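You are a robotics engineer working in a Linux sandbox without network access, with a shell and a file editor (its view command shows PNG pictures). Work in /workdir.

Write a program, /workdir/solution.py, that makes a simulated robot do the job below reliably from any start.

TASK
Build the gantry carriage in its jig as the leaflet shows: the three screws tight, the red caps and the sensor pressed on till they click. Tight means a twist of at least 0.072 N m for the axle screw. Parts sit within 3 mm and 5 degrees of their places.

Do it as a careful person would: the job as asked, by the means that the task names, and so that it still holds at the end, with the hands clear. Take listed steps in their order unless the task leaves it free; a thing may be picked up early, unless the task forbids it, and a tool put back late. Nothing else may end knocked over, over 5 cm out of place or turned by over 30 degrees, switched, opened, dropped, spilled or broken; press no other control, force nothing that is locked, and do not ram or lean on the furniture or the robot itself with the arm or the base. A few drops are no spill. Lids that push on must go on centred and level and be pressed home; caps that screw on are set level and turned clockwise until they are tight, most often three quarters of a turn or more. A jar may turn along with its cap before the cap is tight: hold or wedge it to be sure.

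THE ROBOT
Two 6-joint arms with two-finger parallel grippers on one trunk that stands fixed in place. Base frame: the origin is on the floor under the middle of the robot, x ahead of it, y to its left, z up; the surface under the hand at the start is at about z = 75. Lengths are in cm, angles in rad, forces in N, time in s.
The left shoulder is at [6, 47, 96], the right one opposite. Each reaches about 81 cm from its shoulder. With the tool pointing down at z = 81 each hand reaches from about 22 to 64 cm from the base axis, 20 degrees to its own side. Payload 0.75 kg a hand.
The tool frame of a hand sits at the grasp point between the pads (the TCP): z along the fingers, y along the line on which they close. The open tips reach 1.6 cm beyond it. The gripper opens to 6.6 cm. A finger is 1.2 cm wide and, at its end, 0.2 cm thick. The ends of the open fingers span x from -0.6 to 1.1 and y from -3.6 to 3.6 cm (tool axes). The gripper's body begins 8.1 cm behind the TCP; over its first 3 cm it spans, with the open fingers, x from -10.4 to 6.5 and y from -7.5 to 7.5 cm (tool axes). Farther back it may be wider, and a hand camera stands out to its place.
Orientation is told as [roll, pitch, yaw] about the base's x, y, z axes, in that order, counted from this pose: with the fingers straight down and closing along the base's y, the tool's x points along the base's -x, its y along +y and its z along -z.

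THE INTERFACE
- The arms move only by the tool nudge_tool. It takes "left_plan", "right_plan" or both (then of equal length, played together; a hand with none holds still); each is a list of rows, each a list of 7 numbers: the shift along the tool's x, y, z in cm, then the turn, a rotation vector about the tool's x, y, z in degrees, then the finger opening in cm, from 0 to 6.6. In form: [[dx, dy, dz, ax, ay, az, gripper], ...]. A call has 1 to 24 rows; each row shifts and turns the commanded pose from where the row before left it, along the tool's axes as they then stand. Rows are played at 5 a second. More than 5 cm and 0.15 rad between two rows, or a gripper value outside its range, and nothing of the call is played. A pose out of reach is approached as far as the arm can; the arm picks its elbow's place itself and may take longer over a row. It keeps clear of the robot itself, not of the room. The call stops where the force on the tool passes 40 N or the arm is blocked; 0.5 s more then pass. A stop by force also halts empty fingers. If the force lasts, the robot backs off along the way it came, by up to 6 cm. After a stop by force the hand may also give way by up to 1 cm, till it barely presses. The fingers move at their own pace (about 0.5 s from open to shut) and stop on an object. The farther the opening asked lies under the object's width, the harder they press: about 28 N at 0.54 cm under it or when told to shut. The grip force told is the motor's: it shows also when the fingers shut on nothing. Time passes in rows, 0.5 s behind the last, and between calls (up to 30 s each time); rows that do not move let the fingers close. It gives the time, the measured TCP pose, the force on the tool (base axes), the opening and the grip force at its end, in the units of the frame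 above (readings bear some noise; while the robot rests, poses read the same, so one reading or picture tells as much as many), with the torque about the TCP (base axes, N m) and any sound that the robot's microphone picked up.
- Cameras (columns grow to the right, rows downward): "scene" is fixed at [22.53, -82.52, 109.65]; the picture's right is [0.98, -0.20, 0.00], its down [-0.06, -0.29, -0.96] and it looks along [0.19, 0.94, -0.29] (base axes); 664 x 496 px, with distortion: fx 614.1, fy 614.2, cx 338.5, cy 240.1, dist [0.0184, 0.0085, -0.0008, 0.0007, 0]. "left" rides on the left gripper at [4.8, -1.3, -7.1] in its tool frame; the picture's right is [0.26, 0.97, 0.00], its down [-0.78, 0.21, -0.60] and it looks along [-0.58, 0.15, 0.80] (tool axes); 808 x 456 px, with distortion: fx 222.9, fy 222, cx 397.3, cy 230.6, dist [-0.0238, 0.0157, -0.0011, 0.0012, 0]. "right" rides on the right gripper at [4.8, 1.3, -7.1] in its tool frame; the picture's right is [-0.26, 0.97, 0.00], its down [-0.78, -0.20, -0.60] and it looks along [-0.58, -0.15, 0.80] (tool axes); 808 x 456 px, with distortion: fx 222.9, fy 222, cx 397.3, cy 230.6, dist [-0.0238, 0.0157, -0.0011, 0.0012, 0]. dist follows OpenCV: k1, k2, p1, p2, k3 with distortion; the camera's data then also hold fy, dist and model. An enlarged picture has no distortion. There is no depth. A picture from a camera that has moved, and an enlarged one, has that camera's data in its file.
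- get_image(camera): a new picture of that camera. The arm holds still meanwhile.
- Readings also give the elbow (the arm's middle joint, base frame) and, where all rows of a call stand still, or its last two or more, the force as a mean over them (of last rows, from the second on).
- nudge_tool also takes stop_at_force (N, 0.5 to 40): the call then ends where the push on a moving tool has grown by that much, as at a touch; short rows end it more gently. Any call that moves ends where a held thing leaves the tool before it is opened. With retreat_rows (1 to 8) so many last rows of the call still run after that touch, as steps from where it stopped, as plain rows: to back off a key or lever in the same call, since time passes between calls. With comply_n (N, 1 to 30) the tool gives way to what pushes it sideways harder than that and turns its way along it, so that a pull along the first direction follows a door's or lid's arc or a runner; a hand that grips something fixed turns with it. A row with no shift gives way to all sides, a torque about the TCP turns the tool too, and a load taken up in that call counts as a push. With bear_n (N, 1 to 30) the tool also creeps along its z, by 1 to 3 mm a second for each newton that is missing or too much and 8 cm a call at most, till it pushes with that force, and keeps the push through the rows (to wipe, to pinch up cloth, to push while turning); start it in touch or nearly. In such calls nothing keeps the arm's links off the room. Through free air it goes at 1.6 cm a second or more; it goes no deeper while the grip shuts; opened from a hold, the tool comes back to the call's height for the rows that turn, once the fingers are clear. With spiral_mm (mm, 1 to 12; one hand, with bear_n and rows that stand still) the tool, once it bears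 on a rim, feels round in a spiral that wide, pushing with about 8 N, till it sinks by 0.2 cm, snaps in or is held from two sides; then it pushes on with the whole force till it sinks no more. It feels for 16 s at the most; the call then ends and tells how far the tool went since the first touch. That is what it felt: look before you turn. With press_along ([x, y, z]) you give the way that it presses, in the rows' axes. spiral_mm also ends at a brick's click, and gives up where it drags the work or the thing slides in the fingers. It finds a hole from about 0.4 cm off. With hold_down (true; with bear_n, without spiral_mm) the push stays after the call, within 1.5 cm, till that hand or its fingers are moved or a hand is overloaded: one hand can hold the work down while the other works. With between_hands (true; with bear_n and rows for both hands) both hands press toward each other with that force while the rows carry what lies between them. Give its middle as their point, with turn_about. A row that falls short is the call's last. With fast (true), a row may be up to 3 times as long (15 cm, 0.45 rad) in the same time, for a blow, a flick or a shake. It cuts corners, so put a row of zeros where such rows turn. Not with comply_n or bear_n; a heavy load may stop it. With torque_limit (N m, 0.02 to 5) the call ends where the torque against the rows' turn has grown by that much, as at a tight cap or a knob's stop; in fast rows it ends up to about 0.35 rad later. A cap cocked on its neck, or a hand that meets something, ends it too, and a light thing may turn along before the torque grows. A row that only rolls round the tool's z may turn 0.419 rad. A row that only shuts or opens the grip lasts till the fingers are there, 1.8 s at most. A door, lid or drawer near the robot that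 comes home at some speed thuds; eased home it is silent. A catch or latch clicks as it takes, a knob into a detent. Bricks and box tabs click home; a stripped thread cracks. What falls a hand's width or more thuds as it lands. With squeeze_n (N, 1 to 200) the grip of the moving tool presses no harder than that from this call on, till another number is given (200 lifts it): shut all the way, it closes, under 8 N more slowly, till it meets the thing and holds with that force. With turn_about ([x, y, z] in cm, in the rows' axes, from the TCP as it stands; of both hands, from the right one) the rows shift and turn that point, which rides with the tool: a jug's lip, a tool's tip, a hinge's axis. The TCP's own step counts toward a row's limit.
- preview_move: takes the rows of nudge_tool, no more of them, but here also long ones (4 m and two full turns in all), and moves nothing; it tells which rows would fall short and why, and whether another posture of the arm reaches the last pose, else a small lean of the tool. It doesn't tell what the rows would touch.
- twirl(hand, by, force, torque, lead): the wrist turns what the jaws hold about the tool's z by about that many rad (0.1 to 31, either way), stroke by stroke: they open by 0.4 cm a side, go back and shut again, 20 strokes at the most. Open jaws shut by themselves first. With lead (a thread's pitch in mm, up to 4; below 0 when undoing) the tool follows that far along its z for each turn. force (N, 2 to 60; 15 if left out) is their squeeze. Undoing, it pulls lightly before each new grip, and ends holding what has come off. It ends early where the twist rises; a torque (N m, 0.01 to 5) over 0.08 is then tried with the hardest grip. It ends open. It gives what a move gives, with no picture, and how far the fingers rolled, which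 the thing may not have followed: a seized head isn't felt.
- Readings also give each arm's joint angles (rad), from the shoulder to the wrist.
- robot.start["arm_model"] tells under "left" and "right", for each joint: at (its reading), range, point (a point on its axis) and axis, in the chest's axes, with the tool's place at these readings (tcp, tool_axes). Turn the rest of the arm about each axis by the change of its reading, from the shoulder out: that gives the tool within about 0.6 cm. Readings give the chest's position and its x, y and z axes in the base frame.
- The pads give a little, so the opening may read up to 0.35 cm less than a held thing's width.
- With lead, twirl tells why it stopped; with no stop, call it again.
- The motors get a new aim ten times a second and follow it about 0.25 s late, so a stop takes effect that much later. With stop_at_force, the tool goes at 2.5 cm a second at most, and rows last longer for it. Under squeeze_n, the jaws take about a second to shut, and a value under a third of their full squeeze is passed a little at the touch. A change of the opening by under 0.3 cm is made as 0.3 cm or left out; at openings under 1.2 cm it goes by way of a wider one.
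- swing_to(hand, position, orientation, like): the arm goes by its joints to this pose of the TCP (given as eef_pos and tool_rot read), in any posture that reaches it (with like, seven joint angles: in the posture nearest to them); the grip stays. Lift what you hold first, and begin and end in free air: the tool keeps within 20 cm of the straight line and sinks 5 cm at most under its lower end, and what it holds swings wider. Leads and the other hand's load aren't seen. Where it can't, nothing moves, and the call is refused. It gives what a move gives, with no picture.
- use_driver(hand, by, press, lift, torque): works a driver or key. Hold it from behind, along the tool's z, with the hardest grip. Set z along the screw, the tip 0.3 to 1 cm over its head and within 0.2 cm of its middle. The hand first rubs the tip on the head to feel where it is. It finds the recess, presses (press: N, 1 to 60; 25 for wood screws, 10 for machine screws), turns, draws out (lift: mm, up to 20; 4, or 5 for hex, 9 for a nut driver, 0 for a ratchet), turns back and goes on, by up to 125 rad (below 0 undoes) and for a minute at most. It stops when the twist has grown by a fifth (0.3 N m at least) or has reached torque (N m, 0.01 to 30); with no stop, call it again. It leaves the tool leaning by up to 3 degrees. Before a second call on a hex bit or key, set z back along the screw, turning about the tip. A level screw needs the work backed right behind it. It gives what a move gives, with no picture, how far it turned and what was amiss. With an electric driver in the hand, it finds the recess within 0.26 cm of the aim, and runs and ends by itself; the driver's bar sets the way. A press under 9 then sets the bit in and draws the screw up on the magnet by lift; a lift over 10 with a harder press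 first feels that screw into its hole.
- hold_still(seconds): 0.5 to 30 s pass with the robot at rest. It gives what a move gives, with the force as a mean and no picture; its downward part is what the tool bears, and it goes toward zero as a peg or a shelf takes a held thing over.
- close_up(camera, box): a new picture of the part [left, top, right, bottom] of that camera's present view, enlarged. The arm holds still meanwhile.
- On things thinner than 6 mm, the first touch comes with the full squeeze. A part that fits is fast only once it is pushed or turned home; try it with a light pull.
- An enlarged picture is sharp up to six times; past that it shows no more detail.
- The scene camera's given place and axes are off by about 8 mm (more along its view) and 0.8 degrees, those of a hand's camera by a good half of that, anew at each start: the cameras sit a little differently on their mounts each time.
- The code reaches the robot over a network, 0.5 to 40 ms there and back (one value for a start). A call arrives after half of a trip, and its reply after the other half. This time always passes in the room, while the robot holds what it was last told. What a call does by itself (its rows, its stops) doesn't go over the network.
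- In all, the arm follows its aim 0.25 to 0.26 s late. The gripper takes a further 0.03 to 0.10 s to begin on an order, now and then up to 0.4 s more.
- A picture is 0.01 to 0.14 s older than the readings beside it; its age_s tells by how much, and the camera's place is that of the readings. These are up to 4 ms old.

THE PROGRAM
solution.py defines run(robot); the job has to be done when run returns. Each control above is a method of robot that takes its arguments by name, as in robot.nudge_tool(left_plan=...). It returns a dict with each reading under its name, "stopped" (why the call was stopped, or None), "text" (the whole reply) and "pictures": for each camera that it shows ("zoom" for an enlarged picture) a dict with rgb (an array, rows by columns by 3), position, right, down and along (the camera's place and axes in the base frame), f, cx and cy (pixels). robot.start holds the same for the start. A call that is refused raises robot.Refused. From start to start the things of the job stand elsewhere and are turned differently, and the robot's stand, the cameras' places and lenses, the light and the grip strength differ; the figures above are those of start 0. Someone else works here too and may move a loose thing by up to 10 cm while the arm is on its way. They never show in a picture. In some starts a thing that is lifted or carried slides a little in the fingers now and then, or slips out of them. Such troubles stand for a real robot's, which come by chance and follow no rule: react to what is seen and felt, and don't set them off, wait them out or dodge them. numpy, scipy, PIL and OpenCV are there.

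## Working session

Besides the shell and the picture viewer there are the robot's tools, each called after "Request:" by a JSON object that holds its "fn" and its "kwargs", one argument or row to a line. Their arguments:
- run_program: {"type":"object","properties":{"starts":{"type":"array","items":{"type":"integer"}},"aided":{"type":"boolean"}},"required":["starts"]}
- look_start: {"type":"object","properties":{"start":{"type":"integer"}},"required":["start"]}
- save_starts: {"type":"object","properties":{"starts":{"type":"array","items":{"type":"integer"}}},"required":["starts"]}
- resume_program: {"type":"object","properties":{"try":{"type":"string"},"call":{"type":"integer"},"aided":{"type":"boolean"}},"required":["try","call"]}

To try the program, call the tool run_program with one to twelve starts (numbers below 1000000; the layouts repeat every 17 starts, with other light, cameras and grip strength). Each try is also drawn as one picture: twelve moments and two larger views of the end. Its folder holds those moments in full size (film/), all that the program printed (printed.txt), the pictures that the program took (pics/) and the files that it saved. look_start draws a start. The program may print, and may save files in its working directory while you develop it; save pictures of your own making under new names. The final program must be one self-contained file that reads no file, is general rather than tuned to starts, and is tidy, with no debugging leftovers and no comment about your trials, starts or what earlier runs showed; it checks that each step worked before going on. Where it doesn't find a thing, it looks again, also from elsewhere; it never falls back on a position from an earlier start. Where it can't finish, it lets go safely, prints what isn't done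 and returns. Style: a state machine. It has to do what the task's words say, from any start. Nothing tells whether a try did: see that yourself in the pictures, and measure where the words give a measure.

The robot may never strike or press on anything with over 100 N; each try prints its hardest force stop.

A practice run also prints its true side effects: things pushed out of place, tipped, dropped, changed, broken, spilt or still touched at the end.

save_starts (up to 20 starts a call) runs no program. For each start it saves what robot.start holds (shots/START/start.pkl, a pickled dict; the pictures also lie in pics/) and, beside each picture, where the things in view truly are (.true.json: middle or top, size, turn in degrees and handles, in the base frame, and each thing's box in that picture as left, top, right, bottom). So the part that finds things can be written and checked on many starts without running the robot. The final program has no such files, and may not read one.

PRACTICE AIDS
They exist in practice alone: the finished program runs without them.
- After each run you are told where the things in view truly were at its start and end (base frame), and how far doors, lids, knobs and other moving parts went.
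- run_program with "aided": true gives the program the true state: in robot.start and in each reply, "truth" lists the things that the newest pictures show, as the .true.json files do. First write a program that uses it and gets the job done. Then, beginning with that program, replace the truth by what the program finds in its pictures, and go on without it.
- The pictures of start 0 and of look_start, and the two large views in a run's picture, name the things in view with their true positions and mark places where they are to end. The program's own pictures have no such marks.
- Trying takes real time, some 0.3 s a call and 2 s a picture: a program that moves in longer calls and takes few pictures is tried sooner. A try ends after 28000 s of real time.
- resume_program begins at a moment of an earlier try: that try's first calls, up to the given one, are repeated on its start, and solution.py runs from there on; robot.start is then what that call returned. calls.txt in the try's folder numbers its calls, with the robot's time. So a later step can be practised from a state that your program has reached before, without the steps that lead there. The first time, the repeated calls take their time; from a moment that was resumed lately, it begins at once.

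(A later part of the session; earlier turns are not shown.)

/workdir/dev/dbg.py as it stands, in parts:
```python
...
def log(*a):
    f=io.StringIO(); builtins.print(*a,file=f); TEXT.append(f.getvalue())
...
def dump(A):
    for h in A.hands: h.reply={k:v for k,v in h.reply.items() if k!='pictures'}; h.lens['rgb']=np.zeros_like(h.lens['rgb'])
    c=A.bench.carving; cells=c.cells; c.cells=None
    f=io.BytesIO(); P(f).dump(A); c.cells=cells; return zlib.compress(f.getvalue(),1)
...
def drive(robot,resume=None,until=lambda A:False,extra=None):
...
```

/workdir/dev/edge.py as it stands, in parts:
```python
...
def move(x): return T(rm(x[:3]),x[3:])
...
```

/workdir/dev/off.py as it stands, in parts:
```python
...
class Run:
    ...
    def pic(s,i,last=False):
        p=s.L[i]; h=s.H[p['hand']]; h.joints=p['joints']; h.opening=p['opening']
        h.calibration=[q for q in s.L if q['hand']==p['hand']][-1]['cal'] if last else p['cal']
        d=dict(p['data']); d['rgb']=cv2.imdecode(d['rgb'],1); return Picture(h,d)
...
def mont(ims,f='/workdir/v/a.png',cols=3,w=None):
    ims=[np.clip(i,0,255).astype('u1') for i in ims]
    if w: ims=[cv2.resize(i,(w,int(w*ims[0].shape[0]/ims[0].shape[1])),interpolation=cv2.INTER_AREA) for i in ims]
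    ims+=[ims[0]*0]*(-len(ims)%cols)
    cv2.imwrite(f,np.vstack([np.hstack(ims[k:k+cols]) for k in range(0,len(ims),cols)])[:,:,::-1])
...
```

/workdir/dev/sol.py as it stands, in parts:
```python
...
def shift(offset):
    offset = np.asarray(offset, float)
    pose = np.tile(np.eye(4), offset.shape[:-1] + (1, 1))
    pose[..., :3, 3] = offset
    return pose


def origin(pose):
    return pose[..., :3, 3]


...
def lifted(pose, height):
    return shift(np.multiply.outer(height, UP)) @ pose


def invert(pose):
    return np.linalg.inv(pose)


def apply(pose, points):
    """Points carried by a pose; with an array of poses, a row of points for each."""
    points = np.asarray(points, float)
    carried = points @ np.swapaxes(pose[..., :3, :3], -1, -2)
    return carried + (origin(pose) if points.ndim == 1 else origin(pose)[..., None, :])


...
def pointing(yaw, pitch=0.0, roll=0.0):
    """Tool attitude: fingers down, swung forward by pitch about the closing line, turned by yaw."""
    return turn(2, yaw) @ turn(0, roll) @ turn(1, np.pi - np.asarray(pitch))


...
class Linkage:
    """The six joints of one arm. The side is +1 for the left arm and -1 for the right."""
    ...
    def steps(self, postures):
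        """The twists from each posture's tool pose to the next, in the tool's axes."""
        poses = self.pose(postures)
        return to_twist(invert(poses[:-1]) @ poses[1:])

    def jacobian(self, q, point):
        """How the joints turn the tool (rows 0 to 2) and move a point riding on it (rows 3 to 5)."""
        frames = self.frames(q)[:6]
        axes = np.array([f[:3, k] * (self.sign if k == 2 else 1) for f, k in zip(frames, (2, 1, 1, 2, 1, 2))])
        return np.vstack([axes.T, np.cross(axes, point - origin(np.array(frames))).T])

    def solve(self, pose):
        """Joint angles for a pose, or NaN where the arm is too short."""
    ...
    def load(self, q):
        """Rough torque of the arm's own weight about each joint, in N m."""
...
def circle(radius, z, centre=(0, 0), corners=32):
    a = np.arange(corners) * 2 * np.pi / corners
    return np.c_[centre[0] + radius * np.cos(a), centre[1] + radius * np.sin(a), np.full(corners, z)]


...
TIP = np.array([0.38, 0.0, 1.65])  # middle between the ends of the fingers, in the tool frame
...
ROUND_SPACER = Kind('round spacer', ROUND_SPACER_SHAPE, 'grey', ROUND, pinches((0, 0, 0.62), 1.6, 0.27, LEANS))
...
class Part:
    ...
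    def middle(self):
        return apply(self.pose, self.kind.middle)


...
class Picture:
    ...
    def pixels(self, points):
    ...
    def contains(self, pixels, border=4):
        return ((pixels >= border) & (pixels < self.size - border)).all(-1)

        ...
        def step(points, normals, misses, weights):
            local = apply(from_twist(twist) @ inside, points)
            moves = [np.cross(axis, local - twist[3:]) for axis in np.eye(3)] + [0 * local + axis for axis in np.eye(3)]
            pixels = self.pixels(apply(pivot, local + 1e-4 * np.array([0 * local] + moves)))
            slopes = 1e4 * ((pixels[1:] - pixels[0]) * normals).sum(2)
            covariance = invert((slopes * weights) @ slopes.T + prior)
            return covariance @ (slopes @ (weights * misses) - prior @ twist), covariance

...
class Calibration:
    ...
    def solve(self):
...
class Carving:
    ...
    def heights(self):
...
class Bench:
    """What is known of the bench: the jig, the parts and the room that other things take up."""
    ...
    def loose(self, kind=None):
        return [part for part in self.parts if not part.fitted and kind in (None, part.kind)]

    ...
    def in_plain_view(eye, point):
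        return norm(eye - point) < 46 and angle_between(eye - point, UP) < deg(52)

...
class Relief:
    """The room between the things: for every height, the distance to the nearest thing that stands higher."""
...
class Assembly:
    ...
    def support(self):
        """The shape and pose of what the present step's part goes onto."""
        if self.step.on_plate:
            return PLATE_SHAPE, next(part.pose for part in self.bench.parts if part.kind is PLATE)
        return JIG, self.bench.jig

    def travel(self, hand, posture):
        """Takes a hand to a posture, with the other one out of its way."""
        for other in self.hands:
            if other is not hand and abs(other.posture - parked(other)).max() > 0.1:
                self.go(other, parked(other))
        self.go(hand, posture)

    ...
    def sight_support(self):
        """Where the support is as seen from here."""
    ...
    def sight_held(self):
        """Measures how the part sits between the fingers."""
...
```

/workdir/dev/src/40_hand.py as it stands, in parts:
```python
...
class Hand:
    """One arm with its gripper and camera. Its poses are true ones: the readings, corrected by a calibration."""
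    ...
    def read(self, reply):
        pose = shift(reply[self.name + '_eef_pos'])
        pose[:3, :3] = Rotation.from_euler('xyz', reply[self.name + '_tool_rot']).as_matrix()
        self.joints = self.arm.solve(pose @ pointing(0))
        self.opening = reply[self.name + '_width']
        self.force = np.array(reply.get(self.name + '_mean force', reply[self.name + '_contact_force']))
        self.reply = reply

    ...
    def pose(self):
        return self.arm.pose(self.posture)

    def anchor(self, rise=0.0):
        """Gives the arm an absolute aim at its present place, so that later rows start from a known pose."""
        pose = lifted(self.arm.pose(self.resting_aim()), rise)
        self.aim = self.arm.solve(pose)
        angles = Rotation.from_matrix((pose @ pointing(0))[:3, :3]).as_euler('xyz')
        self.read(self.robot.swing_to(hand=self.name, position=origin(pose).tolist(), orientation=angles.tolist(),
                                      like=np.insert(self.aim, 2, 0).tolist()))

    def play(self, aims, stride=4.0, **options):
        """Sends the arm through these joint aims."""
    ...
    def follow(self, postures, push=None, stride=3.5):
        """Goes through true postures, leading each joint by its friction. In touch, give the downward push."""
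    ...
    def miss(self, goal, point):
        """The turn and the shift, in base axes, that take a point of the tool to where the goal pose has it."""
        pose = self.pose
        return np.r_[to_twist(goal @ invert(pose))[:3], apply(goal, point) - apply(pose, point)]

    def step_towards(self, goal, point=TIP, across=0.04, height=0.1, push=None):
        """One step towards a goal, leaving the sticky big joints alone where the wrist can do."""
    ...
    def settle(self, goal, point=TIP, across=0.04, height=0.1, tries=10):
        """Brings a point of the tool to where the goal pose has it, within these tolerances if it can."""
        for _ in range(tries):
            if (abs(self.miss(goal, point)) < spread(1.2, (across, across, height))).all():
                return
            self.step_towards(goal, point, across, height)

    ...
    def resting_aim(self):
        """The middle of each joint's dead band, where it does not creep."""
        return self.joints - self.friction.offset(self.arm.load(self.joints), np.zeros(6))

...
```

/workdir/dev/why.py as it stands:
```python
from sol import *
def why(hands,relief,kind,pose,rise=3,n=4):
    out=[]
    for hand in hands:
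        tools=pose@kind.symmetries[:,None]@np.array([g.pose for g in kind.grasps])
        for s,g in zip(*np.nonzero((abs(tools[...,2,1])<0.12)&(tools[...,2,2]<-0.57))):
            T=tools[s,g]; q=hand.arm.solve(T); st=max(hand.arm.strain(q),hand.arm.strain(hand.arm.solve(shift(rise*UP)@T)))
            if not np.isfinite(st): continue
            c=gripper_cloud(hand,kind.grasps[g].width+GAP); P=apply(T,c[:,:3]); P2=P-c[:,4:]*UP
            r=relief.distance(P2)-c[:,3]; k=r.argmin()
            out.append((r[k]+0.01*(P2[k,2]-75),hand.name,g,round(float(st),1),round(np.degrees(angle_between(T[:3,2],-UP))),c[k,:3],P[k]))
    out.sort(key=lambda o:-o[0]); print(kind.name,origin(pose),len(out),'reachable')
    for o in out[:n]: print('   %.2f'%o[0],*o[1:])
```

View /workdir/v/a.png

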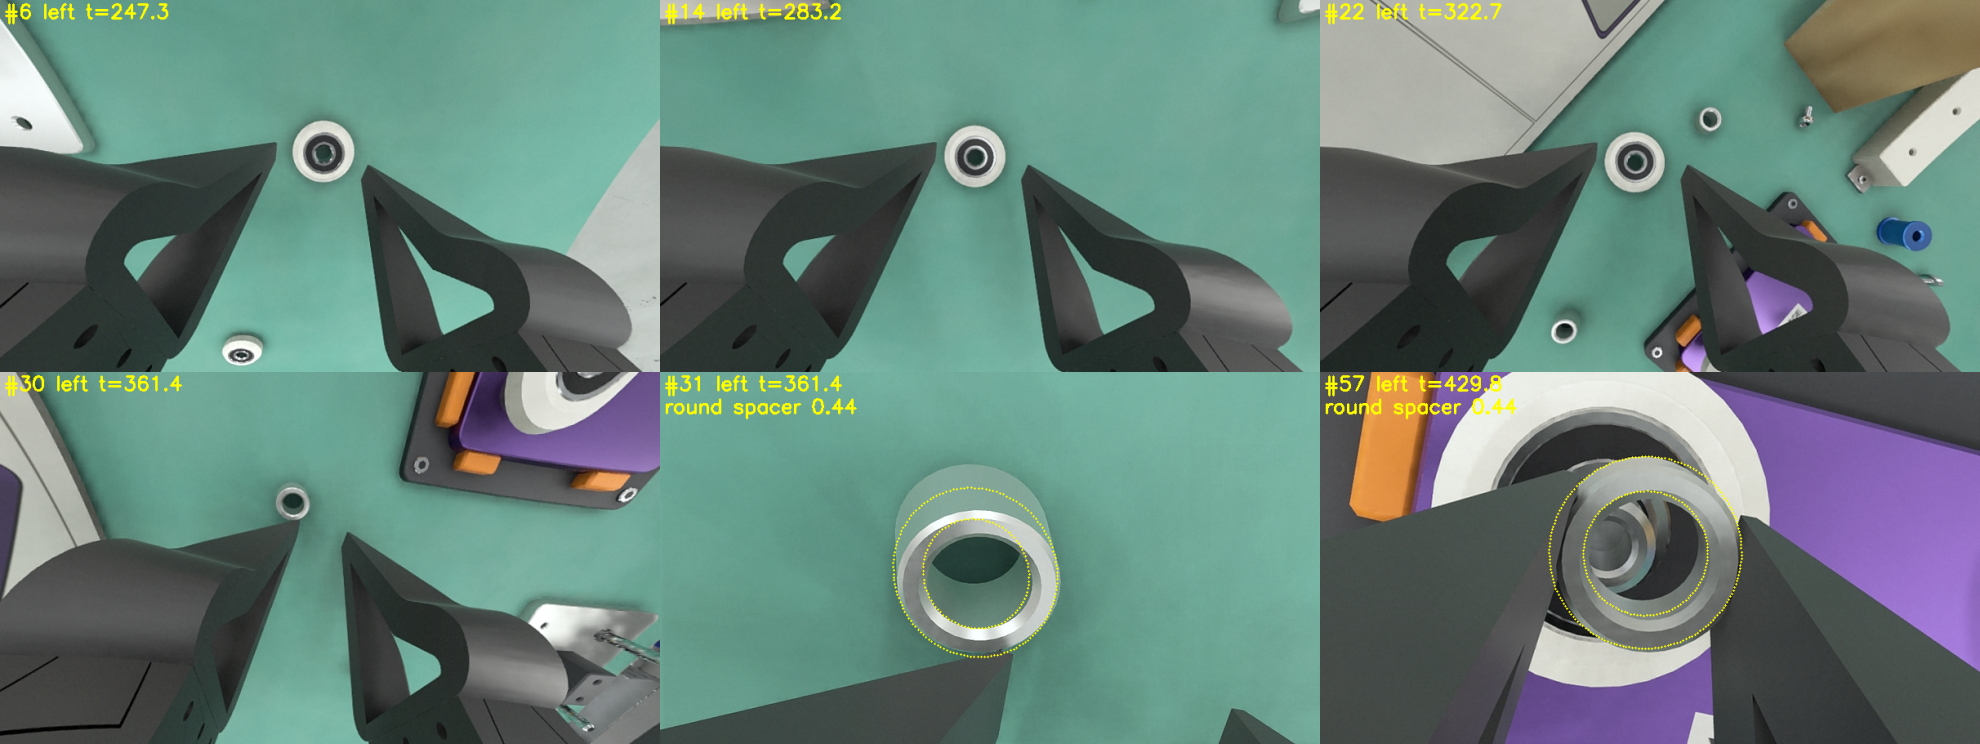

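```bash
cd /workdir && cat > solution.py <<'EOF'
import sys; sys.path.insert(0,'/workdir/dev')
from dbg import *
def extra(A):
    hand=A.hand; lead=A.step.lead_in; D=[]
    place=invert(A.support[1])@A.move.target
    A.travel(hand,hand.arm.solve(lifted(A.move.target@invert(A.in_hand),lead+1.5)))
    A.sight_held(); seat=A.sight_support()@place
    tool,point=seat@invert(A.in_hand),origin(A.in_hand)
    hand.settle(lifted(tool,lead+.3),point,across=.06,height=.12)
    hand.read(hand.robot.nudge_tool(left_plan=[[0,0,0,0,0,0,0.]]*3,bear_n=5,spiral_mm=4,press_along=(-hand.pose[2,:3]).tolist())); hand.anchor()
    q=hand.joints; base=hand.resting_aim(); J=hand.arm.jacobian(q,origin(hand.arm.pose(q)))
    for F in [(0,0,-p) for p in (0,2,4,6,8,10,6,4)]+[(3*x,3*y,-5) for x,y in ((1,0),(-1,0),(0,1),(0,-1),(1,1),(-1,-1),(1,-1),(-1,1),(0,0))]+[(0,0,0)]:
        hand.play([base+hand.COMPLIANCE*(np.array(F)@J[3:]/100)]*3)
        D.append((hand.aim,hand.joints,hand.force,hand.reply['left_ft_torque']))
        log('X',F,10*hand.miss(tool,point)[3:],hand.force)
    pickle.dump(D,open('stiff.pkl','wb')); log('X',hand.reply['text'],list(hand.reply))
def run(robot): drive(robot,('016_start0',227),until=lambda A:True,extra=extra)
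EOF
cat > dev/t9.py <<'EOF'
from off import *
R=Run('017_start0'); ims=[]
for i in (14,17,21,22,25,28,30):
    p=R.pic(i); u=p.pixels(np.array([51.95,10.7,76.0]))
    if p.contains(u) and p.focal[0]<300:
        im=p.data['rgb'].copy(); cv2.circle(im,tuple(u.round().astype(int)),2,(255,0,0),-1); c=cv2.getRectSubPix(im,(120,120),tuple(map(float,u))); c=cv2.resize(c,(300,300)); cv2.putText(c,str(i),(5,25),0,1,(255,255,0),2); ims.append(c)
mont(ims,cols=len(ims))
EOF
python3 dev/t9.py
```

```text
(no output)
```

Request:
{"fn": "resume_program", "kwargs": {
  "try": "016_start0",
  "call": 227
}}

```text
start 0: the program ran to its end; ended at 262 s after 29 calls; force stops 0; side effects: gc upper3 is still touched; picture: runs/019_start0/film.png
truly, at the start (base frame, cm): round spacer middle [55.0, -5.9, 75.5], turned -25.0 degrees; round spacer middle [23.6, 1.4, 75.5], turned 62.0 degrees; hexagon spacer middle [45.6, 23.1, 75.5], turned 127.0 degrees; round spacer middle [52.0, 10.8, 75.5], turned 9.0 degrees; round spacer middle [37.6, 21.7, 75.5], turned -128.0 degrees; hexagon spacer middle [37.7, 13.6, 75.5], turned -111.0 degrees; guide wheel middle [56.5, -0.2, 75.5], turned 72.0 degrees; guide wheel middle [54.5, 32.7, 75.5], turned 161.0 degrees; guide wheel middle [34.5, 42.1, 75.5], turned 52.0 degrees; tool plate middle [28.4, 22.1, 76.6], turned -91.0 degrees; belt idler middle [32.5, -26.4, 75.7], turned -123.0 degrees; belt idler middle [36.9, -11.9, 75.7], turned 161.0 degrees; axle screw middle [49.8, -12.3, 75.3], turned -17.0 degrees; axle screw middle [31.9, -10.8, 75.3], turned 104.0 degrees; axle screw middle [27.5, -23.8, 75.3], turned -41.0 degrees; idler cap middle [46.5, 17.0, 75.5], turned 5.0 degrees
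truly, at the end (base frame, cm): round spacer middle [55.0, -5.9, 75.5], turned -25.0 degrees; round spacer middle [43.1, -3.4, 76.9], turned -84.0 degrees; hexagon spacer middle [45.6, 23.1, 75.5], turned 127.0 degrees; round spacer middle [52.0, 10.8, 75.5], turned 9.0 degrees; round spacer middle [43.1, 5.0, 76.9], turned 75.0 degrees; hexagon spacer middle [35.9, 0.8, 76.9], turned 30.0 degrees; guide wheel middle [56.5, -0.2, 75.5], turned 72.0 degrees; guide wheel middle [54.5, 32.7, 75.5], turned 161.0 degrees; guide wheel middle [34.5, 42.1, 75.5], turned 52.0 degrees; tool plate middle [28.4, 22.1, 76.6], turned -91.0 degrees; belt idler middle [32.5, -26.4, 75.7], turned -123.0 degrees; belt idler middle [36.9, -11.9, 75.7], turned 161.0 degrees; axle screw middle [49.8, -12.3, 75.3], turned -17.0 degrees; axle screw middle [31.9, -10.8, 75.3], turned 104.0 degrees; axle screw middle [27.5, -23.8, 75.3], turned -41.0 degrees; idler cap middle [46.5, 17.0, 75.5], turned 5.0 degrees
left 16 FIT calls 256 cpu 1 | 'right_grip_force', 'right_joint angles', 'right_elbow', "left joints allow a turn about the tool's z of", 'chest position', 'chest axes', 'pictures']
```

```bash
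cd /workdir && grep -A30 -E "^X" runs/019_start0/log.txt | grep -v "^right\|^chest" | cut -c1-400; cat > dev/t10.py <<'EOF'
from off import *
D=pickle.load(open('/workdir/runs/019_start0/stiff.pkl','rb')); L=Linkage(1)
E=np.array([a-q for a,q,f,t in D]); T=[]
for a,q,f,t in D:
    J=L.jacobian(q,origin(L.pose(q))); T.append(-(f@J[3:]/100+np.array(t)@J[:3]))
T=np.array(T)
for j in range(6):
    k=np.polyfit(E[:,j],T[:,j],1); print(j,k,np.std(np.polyval(k,E[:,j])-T[:,j]).round(3),np.ptp(E[:,j]).round(4),np.ptp(T[:,j]).round(2))
EOF
python3 dev/t10.py
```

```text
X (0, 0, 0) [ 0.04  1.18 -0.4 ] [ 4.08 -4.49  1.43]
X (0, 0, -2) [ 0.02  1.08 -0.4 ] [ 0.71 -1.11  2.03]
X (0, 0, -4) [ 0.37  0.75 -0.38] [-0.65  0.85  4.51]
X (0, 0, -6) [ 0.28  0.85 -0.28] [-1.56  1.95 10.41]
X (0, 0, -8) [ 0.19  0.86 -0.18] [-2.41  3.17 13.76]
X (0, 0, -10) [ 0.17  0.82 -0.16] [-1.8   2.62 17.26]
X (0, 0, -6) [ 0.29  0.83 -0.16] [-1.66  1.46 10.09]
X (0, 0, -4) [ 0.27  0.95 -0.18] [-1.25  1.04  7.43]
X (3, 0, -5) [-0.14  0.93 -0.16] [-3.96  0.5   7.19]
X (-3, 0, -5) [ 0.36  0.72 -0.16] [ 3.56 -0.61  7.45]
X (0, 3, -5) [ 0.7   0.39 -0.34] [-2.06 -0.56  7.26]
X (0, -3, -5) [ 0.55  1.05 -0.18] [-0.57  3.94  5.41]
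X (3, 3, -5) [ 0.06  0.9  -0.21] [-1.83 -6.58 10.11]
X (-3, -3, -5) [ 0.45  1.13 -0.03] [5.82 0.54 8.65]
X (3, -3, -5) [ 0.28  1.26 -0.07] [ 0.64 -0.95  7.42]
X (-3, 3, -5) [ 1.52 -0.21 -0.21] [ 4.16 -4.06  7.85]
X (0, 0, -5) [ 1.57 -0.19 -0.26] [-3.26  4.18  6.36]
X (0, 0, 0) [ 1.15  0.54 -0.38] [-0.86  0.65 -0.16]
X time_s: 261.7
left_eef_pos: [35.9, 1.62, 77.93]
left_tool_rot: [0.016, 0.274, 1.578]
left_contact_force: [-1.4, 1.3, -0.2]
left_mean force: [-0.86, 0.65, -0.16]
left_ft_torque: [-0.01, -0.07, 0.06]
left_width: 1.62
left_grip_force: 28.3
left_joint angles: [0.923, 0.761, 0.0, 1.393, 0.25, 0.792, 2.342]
left_elbow: [21.09, 27.09, 113.6]
left joints allow a turn about the tool's z of: [5.411, -0.698]
0 [72.21  0.06] 0.219 0.0753 5.63
1 [187.6    4.61] 1.005 0.0423 9.05
2 [73.34  2.2 ] 1.306 0.0312 5.04
3 [52.96 -0.07] 0.158 0.0286 1.64
4 [54.85  0.21] 0.41 0.0442 2.36
5 [-2.83  0.03] 0.035 0.0123 0.14
```

View /workdir/v/a.png

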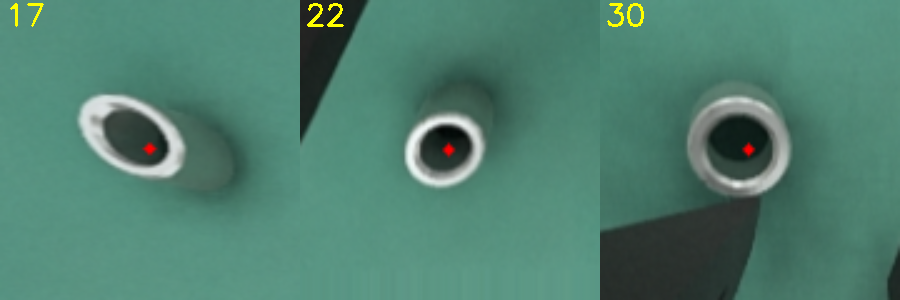

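```bash
cd /workdir && cat > dev/t9.py <<'EOF'
from off import *
import dbg
R=Run('017_start0')
for i in (6,14,22,27,28,30,32,34,55):
    p=R.pic(i); print(i,R.L[i]['time'],apply(p.tool,TIP),p.joints)
for c in (253,298,332,383,389,446):
    A=dbg.load('017_start0',c); h=A.hands[0]; print(c,A.state,1e3*h.friction.state.T.ravel().round(4))
EOF
python3 dev/t9.py; sed -n 378,392p runs/017_start0/calls.txt | tr '\n' ';'; grep -n "!!" runs/017_start0/log.txt
```

```text
6 247.3 [34.55 41.73 78.09] [ 0.2   0.36  2.1  -0.05  0.95 -0.05]
14 283.2 [54.42 32.6  78.23] [0.11 0.84 1.23 0.42 1.26 1.11]
22 322.7 [56.29 -0.39 78.31] [0.7  1.04 0.88 0.25 0.67 2.7 ]
27 353.6 [36.    0.43 80.99] [0.77 0.86 1.17 0.66 1.2  1.3 ]
28 357.5 [33.32  4.82 77.33] [0.77 0.87 1.24 0.54 1.27 1.35]
30 361.4 [50.49 12.06 76.05] [0.56 0.92 1.1  0.3  1.08 1.89]
32 361.4 [50.49 12.06 76.05] [0.56 0.92 1.1  0.3  1.08 1.89]
34 370.6 [30.76 42.08 96.84] [ 0.23 -0.22  2.08 -0.05  1.4   0.  ]
55 418.9 [53.11  9.4  78.44] [ 0.77  0.9   1.07 -0.32  0.97 -2.16]
253 State.APPROACH [ 2.6 -3.7 -2.3  0.5  5.2 -0.9  0.   3.   1.5  1.1  1.6  0.   5.6 10.1  6.7  2.9  3.   5.4]
298 State.APPROACH [ 5.2 -4.4  4.1 -2.1  2.3 -3.2  0.   2.8  1.4  1.1  1.7  0.   5.6  9.9  6.2  2.6  2.7  5.1]
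332 State.APPROACH [-3.1 -4.9 -6.8  8.9  3.9 -8.4  0.   2.8  1.4  1.3  1.9 -0.   5.6  9.9  6.4  2.7  2.7  5.1]
383 State.APPROACH [ -7.3 -37.5 -31.6  34.9 -13.1  -4.2   0.    2.8   1.4   1.4   1.9   0.    5.7   9.9   6.6   3.4   3.1   5.3]
389 State.SEARCH [ -7.3 -28.3 -24.4  25.5  -6.   -1.4   0.    2.8   1.5   1.3   2.    0.    5.7   9.9   6.6   3.5   3.1   5.3]
446 State.APPROACH [ 6.3  2.7  6.3 -1.9 -5.8  8.7  0.   2.5  1.7  1.2  1.9  0.   5.9 10.3  6.8  3.5  3.   5.4]
378 354.4 s nudge_tool;379 355.3 s nudge_tool;380 356.6 s nudge_tool;381 357.5 s nudge_tool;382 357.5 s get_image;383 357.6 s close_up;384 360.6 s nudge_tool;385 361.4 s nudge_tool;386 361.4 s get_image;387 361.5 s close_up;388 361.5 s get_image;389 361.6 s close_up;390 366.2 s nudge_tool;391 366.9 s nudge_tool;392 368.1 s nudge_tool;
```

```bash
cd /workdir && cat > solution.py <<'EOF'
import sys; sys.path.insert(0,'/workdir/dev')
from dbg import *
def swing(self,aims,stride=4,**k):
    self.aim=aims[-1]; pose=self.arm.pose(self.aim)
    angles = Rotation.from_matrix((pose @ pointing(0))[:3, :3]).as_euler('xyz')
    self.read(self.robot.swing_to(hand=self.name, position=origin(pose).tolist(), orientation=angles.tolist(),like=np.insert(self.aim, 2, 0).tolist()))
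def extra(A):
    hand=A.hand; lead=A.step.lead_in; D=[]
    place=invert(A.support[1])@A.move.target
    A.travel(hand,hand.arm.solve(lifted(A.move.target@invert(A.in_hand),lead+1.5)))
    A.sight_held(); seat=A.sight_support()@place
    tool,point=seat@invert(A.in_hand),origin(A.in_hand)
    play=Hand.play; rng=np.random.default_rng(0); S=[]
    for mode in ('swing','nudge'):
        Hand.play=swing if mode=='swing' else play
        if mode=='swing': hand.friction.state[:,0]=0
        E=[]; t0=hand.reply['time_s']
        for rep in range(6):
            off=np.r_[rng.normal(0,.15,2),0]
            hand.follow([hand.arm.solve(lifted(tool,lead+3))])
            for r in (2.2,1.7,1.7,1.7,1.4,1.1,.8,.5):
                T=shift(off)@lifted(tool,lead+r); q0=hand.joints; hand.step_towards(T,point); E.append(10*hand.miss(T,point)[3:]); S.append((mode,q0,hand.aim,hand.joints,hand.force))
        E=np.array(E).reshape(6,8,3); log('X',mode,hand.reply['time_s']-t0,'lat',np.sqrt((E[...,:2]**2).sum(2).mean(0)),'z',np.sqrt((E[...,2]**2).mean(0)),1e3*hand.friction.state.T.ravel())
    hand.settle(lifted(tool,lead+.3),point,across=.06,height=.12)
    hand.read(hand.robot.nudge_tool(left_plan=[[0,0,0,0,0,0,0.]]*3,bear_n=5,spiral_mm=4,press_along=(-hand.pose[2,:3]).tolist())); hand.anchor()
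    Hand.play=swing
    q=hand.joints; base=hand.resting_aim(); J=hand.arm.jacobian(q,origin(hand.arm.pose(q)))
    try:
      for F in [(0,0,-p) for p in (0,2,4,6,8,10,13,6,4)]+[(3*x,3*y,-5) for x,y in ((1,0),(-1,0),(0,1),(0,-1),(1,1),(-1,-1),(1,-1),(-1,1),(0,0))]+[(0,0,0)]:
        hand.play([base+hand.COMPLIANCE*(np.array(F)@J[3:]/100)]*3)
        D.append((hand.aim,hand.joints,hand.force,hand.reply['left_ft_torque']))
        log('X',F,10*hand.miss(tool,point)[3:],hand.force)
    finally: pickle.dump(D,open('stiff.pkl','wb')); pickle.dump(S,open('steps.pkl','wb'))
def run(robot): drive(robot,('016_start0',227),until=lambda A:True,extra=extra)
EOF
```

```text
(no output)
```

Request:
{"fn": "resume_program", "kwargs": {
  "try": "016_start0",
  "call": 227
}}

```text
start 0: the program ran to its end; ended at 340 s after 135 calls; force stops 0; side effects: gc upper3 is still touched; picture: runs/020_start0/film.png
truly, at the start (base frame, cm): round spacer middle [55.0, -5.9, 75.5], turned -25.0 degrees; round spacer middle [23.6, 1.4, 75.5], turned 62.0 degrees; hexagon spacer middle [45.6, 23.1, 75.5], turned 127.0 degrees; round spacer middle [52.0, 10.8, 75.5], turned 9.0 degrees; round spacer middle [37.6, 21.7, 75.5], turned -128.0 degrees; hexagon spacer middle [37.7, 13.6, 75.5], turned -111.0 degrees; guide wheel middle [56.5, -0.2, 75.5], turned 72.0 degrees; guide wheel middle [54.5, 32.7, 75.5], turned 161.0 degrees; guide wheel middle [34.5, 42.1, 75.5], turned 52.0 degrees; tool plate middle [28.4, 22.1, 76.6], turned -91.0 degrees; belt idler middle [32.5, -26.4, 75.7], turned -123.0 degrees; belt idler middle [36.9, -11.9, 75.7], turned 161.0 degrees; axle screw middle [49.8, -12.3, 75.3], turned -17.0 degrees; axle screw middle [31.9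, -10.8, 75.3], turned 104.0 degrees; axle screw middle [27.5, -23.8, 75.3], turned -41.0 degrees; idler cap middle [46.5, 17.0, 75.5], turned 5.0 degrees
truly, at the end (base frame, cm): round spacer middle [55.0, -5.9, 75.5], turned -25.0 degrees; round spacer middle [43.1, -3.3, 76.9], turned -84.0 degrees; hexagon spacer middle [45.6, 23.1, 75.5], turned 127.0 degrees; round spacer middle [52.0, 10.8, 75.5], turned 9.0 degrees; round spacer middle [43.1, 5.0, 76.9], turned 75.0 degrees; hexagon spacer middle [35.8, 0.9, 76.9], turned 31.0 degrees; guide wheel middle [56.5, -0.2, 75.5], turned 72.0 degrees; guide wheel middle [54.5, 32.7, 75.5], turned 161.0 degrees; guide wheel middle [34.5, 42.1, 75.5], turned 52.0 degrees; tool plate middle [28.4, 22.1, 76.6], turned -91.0 degrees; belt idler middle [32.5, -26.4, 75.7], turned -123.0 degrees; belt idler middle [36.9, -11.9, 75.7], turned 161.0 degrees; axle screw middle [49.8, -12.3, 75.3], turned -17.0 degrees; axle screw middle [31.9, -10.8, 75.3], turned 104.0 degrees; axle screw middle [27.5, -23.8, 75.3], turned -41.0 degrees; idler cap middle [46.5, 17.0, 75.5], turned 5.0 degrees
left 16 FIT calls 362 cpu 2 | X (0, 0, 0) [ 1.35 -0.44 -0.01] [ 0.8 -1.9 -0.7]
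```

```bash
cd /workdir && grep -E "^X|Refus" runs/020_start0/log.txt | cut -c1-400; sed -i 's/019_/020_/' dev/t10.py; python3 dev/t10.py
```

```text
X swing 40.5 lat [1.02 0.9  1.03 1.22 0.75 0.91 1.04 1.32] z [2.01 1.79 0.97 0.97 0.4  1.27 1.39 1.3 ] [ 0.94 -9.45  5.76 -4.21 -0.39  1.15  0.    3.65  1.54  1.1   1.66 -0.    5.49 12.96  6.23  2.76  1.97  4.92]
X nudge 41.80000000000001 lat [1.62 1.51 1.13 1.38 0.94 0.87 1.23 1.67] z [3.04 2.22 1.14 0.74 1.05 1.22 1.85 1.78] [ -3.57 -12.2   -4.89  -0.23   2.54  -2.44   0.     3.81   1.57   1.1    1.68   0.     5.5   13.6    7.1    2.75   1.95   4.81]
X (0, 0, 0) [ 1.35 -0.32 -0.43] [ 2.8 -1.8  0. ]
X (0, 0, -2) [ 1.25 -0.32 -0.43] [ 1.2 -0.4  2.4]
X (0, 0, -4) [ 1.23 -0.42 -0.43] [ 2.  -1.3  6.9]
X (0, 0, -6) [ 1.15 -0.42 -0.43] [ 1.8 -1.2 11.2]
X (0, 0, -8) [ 1.14 -0.4  -0.24] [ 3.1 -2.2 14.2]
X (0, 0, -10) [ 1.   -0.42 -0.13] [-1.1  1.9 17.2]
X (0, 0, -13) [ 1.   -0.42 -0.23] [-0.8  1.6 21.3]
X (0, 0, -6) [ 1.15 -0.31 -0.23] [ 1.8 -1.  10.5]
X (0, 0, -4) [ 1.24 -0.42 -0.23] [ 1.  -1.9  7.2]
X (3, 0, -5) [ 1.06 -0.31 -0.23] [-3.5  1.5  7.6]
X (-3, 0, -5) [ 1.24 -0.42 -0.13] [ 8.1 -5.2  9.1]
X (0, 3, -5) [ 1.26 -0.41 -0.23] [-0.3 -4.   6.6]
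X (0, -3, -5) [ 1.26  0.52 -0.06] [2.3 0.8 8.6]
X (3, 3, -5) [ 0.87  0.09 -0.14] [-2.1 -5.9  7.9]
X (-3, -3, -5) [ 1.57 -0.31 -0.13] [2.5 7.6 6.4]
X (3, -3, -5) [1.09 0.19 0.06] [-4.4  5.5  7.1]
X (-3, 3, -5) [ 1.53 -0.33 -0.02] [ 4.8 -4.2  7.9]
X (0, 0, -5) [ 1.26 -0.56 -0.1 ] [-1.8  3.2  7.2]
X (0, 0, 0) [ 1.35 -0.44 -0.01] [ 0.8 -1.9 -0.7]
0 [80.5   0.03] 0.249 0.0762 6.19
1 [205.41   4.41] 0.723 0.0575 11.23
2 [273.93   2.  ] 1.15 0.0202 6.42
3 [60.9  0. ] 0.148 0.0228 1.86
4 [73.71  0.14] 0.418 0.0386 3.36
5 [-4.71 -0.02] 0.042 0.0087 0.14
```

```bash
cd /workdir && cat > dev/t11.py <<'EOF'
from off import *
S=pickle.load(open('/workdir/runs/020_start0/steps.pkl','rb'))
W=np.zeros((2*330,6*330,3),'u1')+255
for r,mode in enumerate(('swing','nudge')):
    s=[x for x in S if x[0]==mode]; q0,a,q=[np.array([x[k] for x in s]) for k in (1,2,3)]
    for j in range(6):
        X=1e3*(a-q0)[:,j]; Y=1e3*(a-q)[:,j]; ox,oy=j*330+165,r*330+165; sc=4 if j in(1,2) else 7
        cv2.line(W,(ox-160,oy),(ox+160,oy),(200,200,200)); cv2.line(W,(ox,oy-160),(ox,oy+160),(200,200,200)); cv2.line(W,(ox-160,oy+160),(ox+160,oy-160),(200,200,255))
        for t in range(-4,5): cv2.circle(W,(ox,oy+t*5*sc),2,(150,150,150),-1)
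        for k,(x,y) in enumerate(zip(X,Y)): cv2.circle(W,(int(ox+np.clip(sc*x,-160,160)),int(oy-sc*y)),3,[(255,0,0),(0,160,0),(0,0,255),(0,0,0),(255,0,255),(200,150,0)][k//8],-1)
        cv2.putText(W,f'{mode} j{j+1}',(ox-160,oy-145),0,.6,(0,0,0))
mont([W],cols=1)
EOF
python3 dev/t11.py
```

```text
(no output)
```

View /workdir/v/a.png

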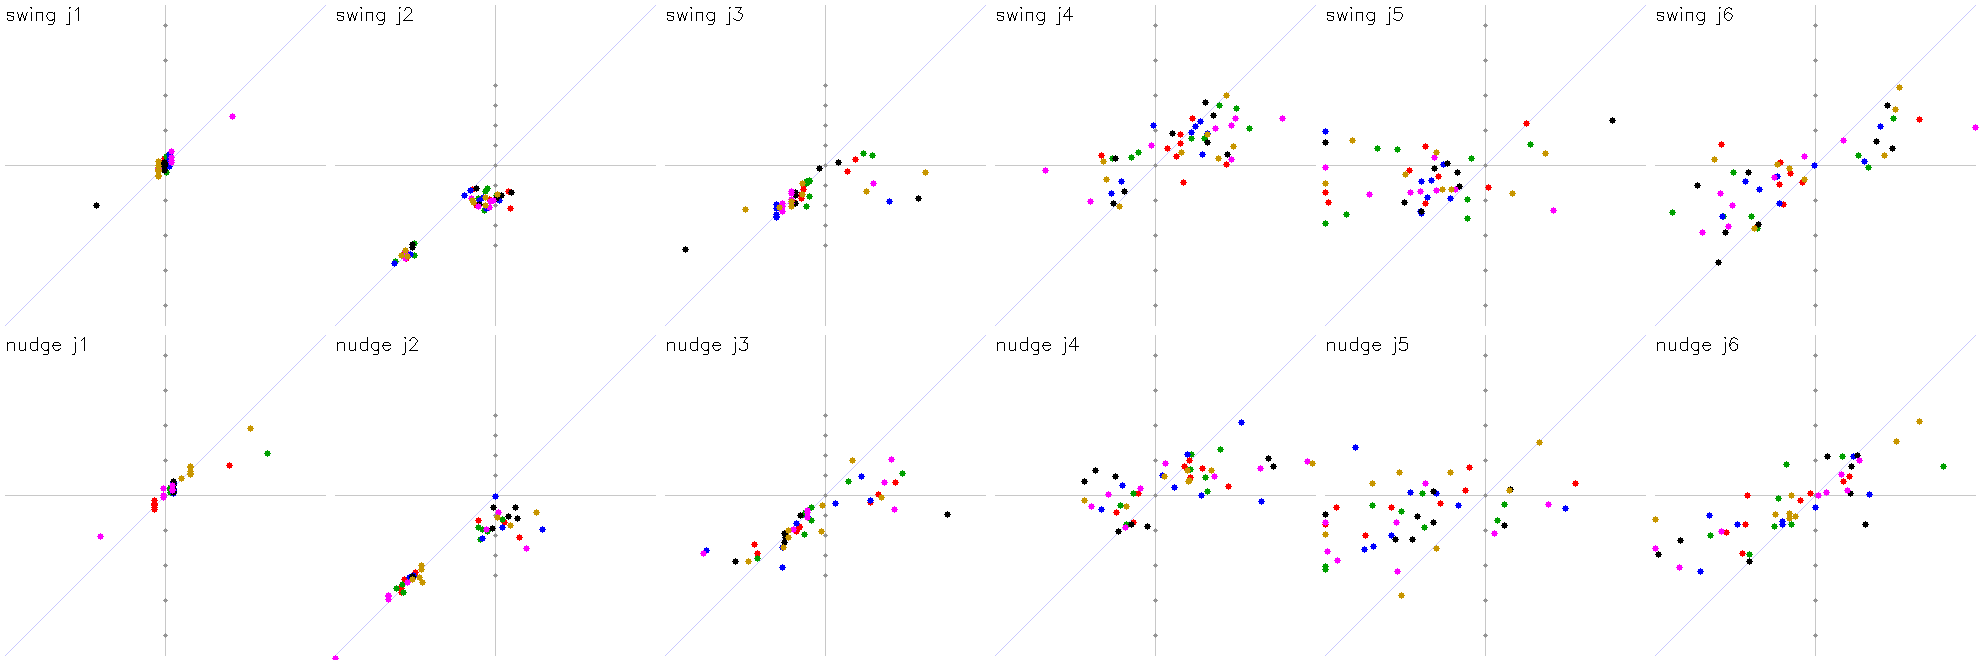

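```bash
cd /workdir && cat > dev/t11.py <<'EOF'
from off import *
S=pickle.load(open('/workdir/runs/020_start0/steps.pkl','rb'))
for mode in ('swing','nudge'):
    s=[x for x in S if x[0]==mode]; q0,a,q=[np.array([x[k] for x in s]) for k in (1,2,3)]
    for j in range(6):
        d=np.sign(q-q0)[:,j]*(abs(q-q0)[:,j]>8e-4); Y=1e3*(a-q)[:,j]; m=d!=0
        A=np.c_[np.ones(m.sum()),d[m]]; c=np.linalg.lstsq(A,Y[m],rcond=None)[0]; r=Y[m]-A@c
        print(mode,j+1,m.sum(),c,'sd %.1f'%r.std(),'ac',np.array([np.corrcoef(r[:-k],r[k:])[0,1] for k in (1,2,3,5)]) if m.sum()>10 else '')
        if j==4: print(r.round(0).astype(int))
EOF
python3 dev/t11.py
```

```text
swing 1 10 [0.94 0.93] sd 2.9 ac 
swing 2 34 [-16.11   5.29] sd 5.2 ac [-0.19 -0.11 -0.1   0.42]
swing 3 30 [-8.18  1.94] sd 4.6 ac [-0.39  0.18 -0.21 -0.32]
swing 4 37 [2.35 1.09] sd 3.1 ac [ 0.16 -0.07  0.08  0.13]
swing 5 44 [-1.98  0.07] sd 3.6 ac [-0.13 -0.33  0.11 -0.28]
[-2 -3  1 -1 -3  5  0 -6  4  5 -3 -5  4  3 -6  7 -3 -5 -5  0  0  2  5  8 -5 -3  2  2  1 -2 -2  3 -5  2 -2 -2 -1  4  4 -2  1 -1  5 -1]
swing 6 39 [-0.17  3.18] sd 4.3 ac [ 0.39 -0.21 -0.08 -0.07]
nudge 1 8 [1.49 2.51] sd 3.5 ac 
nudge 2 31 [-18.52   8.71] sd 6.2 ac [-0.03 -0.07 -0.21 -0.22]
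nudge 3 36 [-7.78  3.46] sd 6.8 ac [-0.09 -0.14  0.   -0.29]
nudge 4 41 [1.73 0.82] sd 2.8 ac [-0.28 -0.18  0.13  0.05]
nudge 5 46 [-2.98  0.05] sd 4.3 ac [-0.04  0.12  0.03 -0.11]
[ -1   7   5   4  -3   1   2   1  -7   2  -1   2  -8   1  -2   3  10   2   1   3  -4   3  -3  -5  -3   0  -1  -3   0  -1   4   4  -5  -3  -8  -1  -6  -1   2   5   5  -3   4   6 -11   6]
nudge 6 40 [-0.54  2.97] sd 4.1 ac [ 0.12 -0.14  0.16  0.07]
```

```bash
cd /workdir && grep "^parts" runs/016_start0/log.txt; cat > dev/t12.py <<'EOF'
from off import *
import dbg
from why import why
A=dbg.load(sys.argv[1],int(sys.argv[2])); B=A.bench
for p in B.loose(A.step.kind): why(A.hands,Relief(B,p),p.kind,p.pose,n=5)
if len(sys.argv)>3:
    x,y=map(int,sys.argv[3:5]); print('rows x from',x-6,'cols y from',y-12); print(B.carving.heights()[x-24:x-6,y+50:y+72].astype(int))
EOF
python3 dev/t12.py 017_start0 492 55 -6
```

```text
parts [4, 2, 3, 1, 3, 2, 2, 1]
rows x from 49 cols y from -18
[[23  9  8  0  0  0  0  0  0  0  0  0  0  0  0  0  0  0  0  0  0  0]
 [23 23  9  0  0  0  0  0  0  0  0  0  0  0  0  0  0  0  0  0  0  0]
 [23 23  8  0  0  0  0  0  0  0  0  0  0  0  0  0  0  0  0  0  0  0]
 [23 23  9  0  0  0  0  0  0  0  0  0  0  0  0  0  0  0  0  0  0  0]
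 [ 9  9  8  0  0  0  0  0  0  0  0  0  0  0  0  0  0  0  0  0  0  0]
 [ 8  8  8  0  0  0  0  0  0  0  0  0  0  0  0  0  0  0  0  0  0  0]
 [ 0  0  0  0  0  0  0  0  0  0  0  0  0  0  0  0  0  0  0  0  0  0]
 [ 0  0  0  0  0  0  0  0  0  0  0  0  0  0  0  0  0  0  0  0  0  0]
 [ 0  0  0  0  0  0  0  0  0  0  0  0  0  0  0  0  0  0  0  0  0  0]
 [ 0  0  0  0  0  0  0  0  0  0  0  0  0  0  0  0  0  0  0  0  0  0]
 [ 0  0  0  0  0  0  0  0  0  0  0  0  0  0  0  0  0  0  0  0  0  0]
 [ 0  0  0  0  0  0  0  0  0  0  0  0  0  0  0  0  0  0  0  0  0  0]
 [ 0  0  0  0  0  0  0  0  0  0  0  0  0  0  0  0  0  0  0  0  0  0]
 [ 0  0  0  0  0  0  0  0  0  0  0  0  0  3  3  3  3  3  3  3  3  3]
 [ 3  3  3  3  3  3  3  3  3  3  3  3  3  4  4  4  4  4  4  4  4  4]
 [ 4  4  4  4  4  4  4  4  4  4  4  4  4  6  6  6  6  6  6  6  6  6]
 [ 6  6  6  6  6  6  6  6  6  6  6  6  6  7  7  7  7  7  7  7  7  7]
 [ 7  7  7  7  7  7  7  7  7  7  7  7  7  9  9  9  9  9  9  9  9  9]]
```

```bash
cd /workdir && cat > dev/t9.py <<'EOF'
from off import *
import dbg
R=Run('017_start0')
for c in sorted(pickle.load(open('/workdir/runs/017_start0/marks.pkl','rb'))):
    A=dbg.load('017_start0',c); print(c,A.state.name[:4],[p.middle[:2].round().astype(int).tolist() for p in A.bench.loose(ROUND_SPACER)],end=' | ')
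ims=[]
for i in range(len(R.L)):
    p=R.pic(i); P=np.array([55,-5.9,75.7]); u=p.pixels(P)
    if p.contains(u) and p.focal[0]<300 and Bench.in_plain_view(origin(p.camera),P):
        im=p.data['rgb'].copy(); c=cv2.getRectSubPix(np.hstack([im]),(60,60),tuple(map(float,u))); s=cv2.getRectSubPix((p.strangeness>1).astype('u1')*255,(60,60),tuple(map(float,u)))
        c=cv2.resize(np.vstack([c,np.dstack([s]*3)]),(150,300)); cv2.putText(c,str(i),(5,25),0,1,(255,255,0),2); ims.append(c)
mont(ims,cols=min(13,len(ims)))
EOF
python3 dev/t9.py
```

```text
227 FIT [[52, 11], [55, -6]] | 250 INSP [[52, 11], [55, -6]] | 253 APPR [[52, 11], [55, -6]] | 257 PICK [[52, 11], [55, -6]] | 267 FIT [[52, 11], [55, -6]] | 295 INSP [[52, 11], [55, -6]] | 298 APPR [[52, 11], [55, -6]] | 302 PICK [[52, 11], [55, -6]] | 310 FIT [[52, 11], [55, -6]] | 329 INSP [[52, 11], [55, -6]] | 332 APPR [[52, 11], [55, -6]] | 337 PICK [[52, 11], [55, -6]] | 347 FIT [[52, 11], [55, -6]] | 380 INSP [[52, 11], [55, -6]] | 383 APPR [[52, 11], [55, -6]] | 389 SEAR [[55, -6]] | 446 APPR [[55, -6], [53, 9]] | 451 PICK [[55, -6], [53, 9]] | 461 FIT [[55, -6], [53, 9]] | 489 INSP [[55, -6], [43, 5]] | 492 SEAR [[55, -6]] | 549 SEAR [[55, -6]] | 602 FINI [[55, -6]] | 
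```

View /workdir/v/a.png

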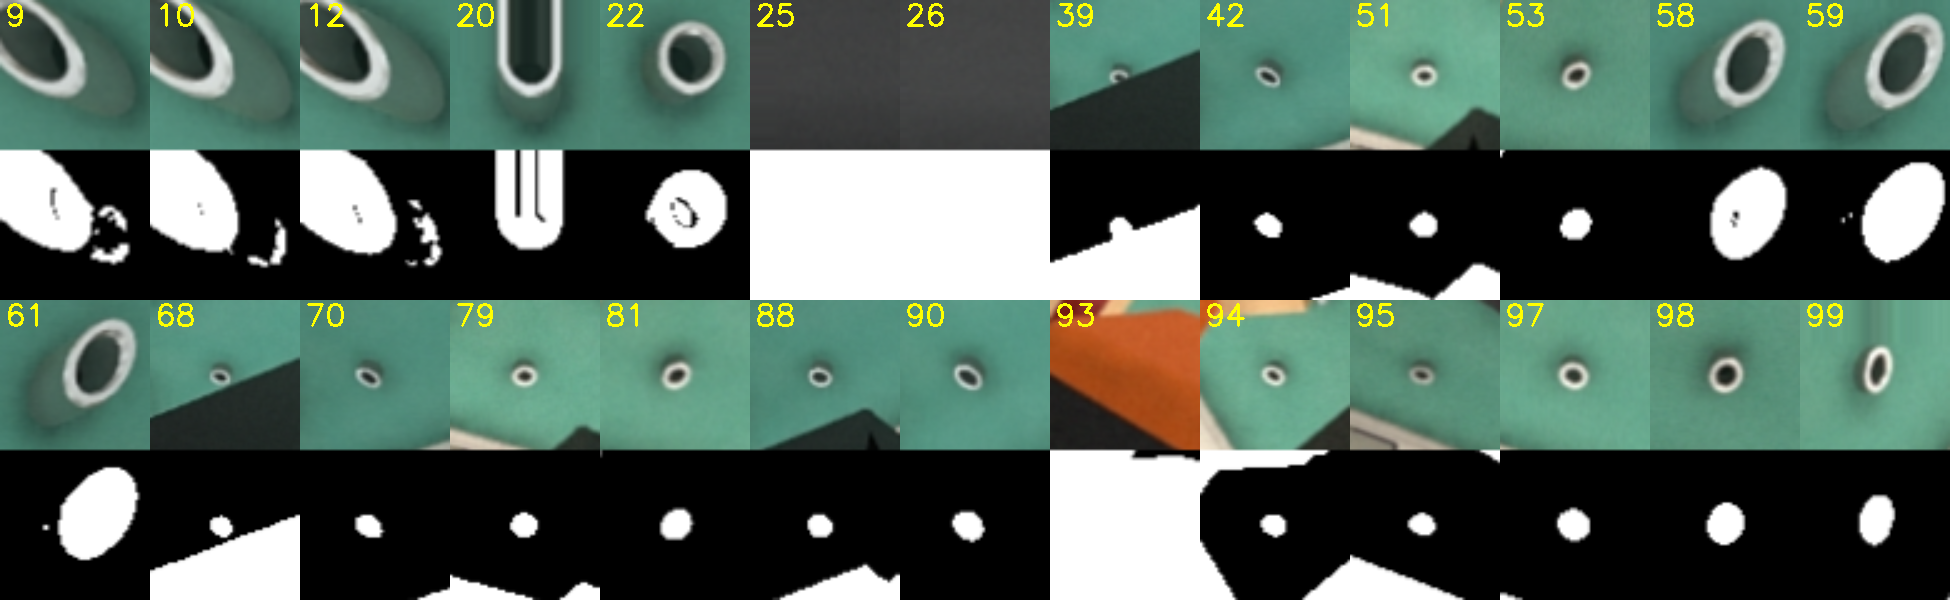

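```bash
cd /workdir && sed -i '1a from builtins import print' dev/why.py && sed -i 's/<0.12)/<0.52)/' dev/why.py && python3 dev/t12.py 017_start0 492
```

```text
round spacer [54.87 -6.08 75.16] 90 reachable
   -0.07 right 14 0.6 25 [ 0.83 -7.5  -8.1 ] [ 50.83 -13.79  84.18]
   -0.07 right 6 3.5 15 [-3.5  7.5 -8.1] [ 49.04 -13.88  83.93]
   -0.07 right 13 1.6 20 [ 3.  -7.5 -8.1] [ 49.54 -13.86  83.79]
   -0.08 right 5 1.3 20 [-3.5  7.5 -8.1] [ 48.36 -13.91  83.36]
   -0.13 right 12 2.0 15 [ 8.53 -0.63 -7.82] [ 48.45 -14.11  82.56]
```

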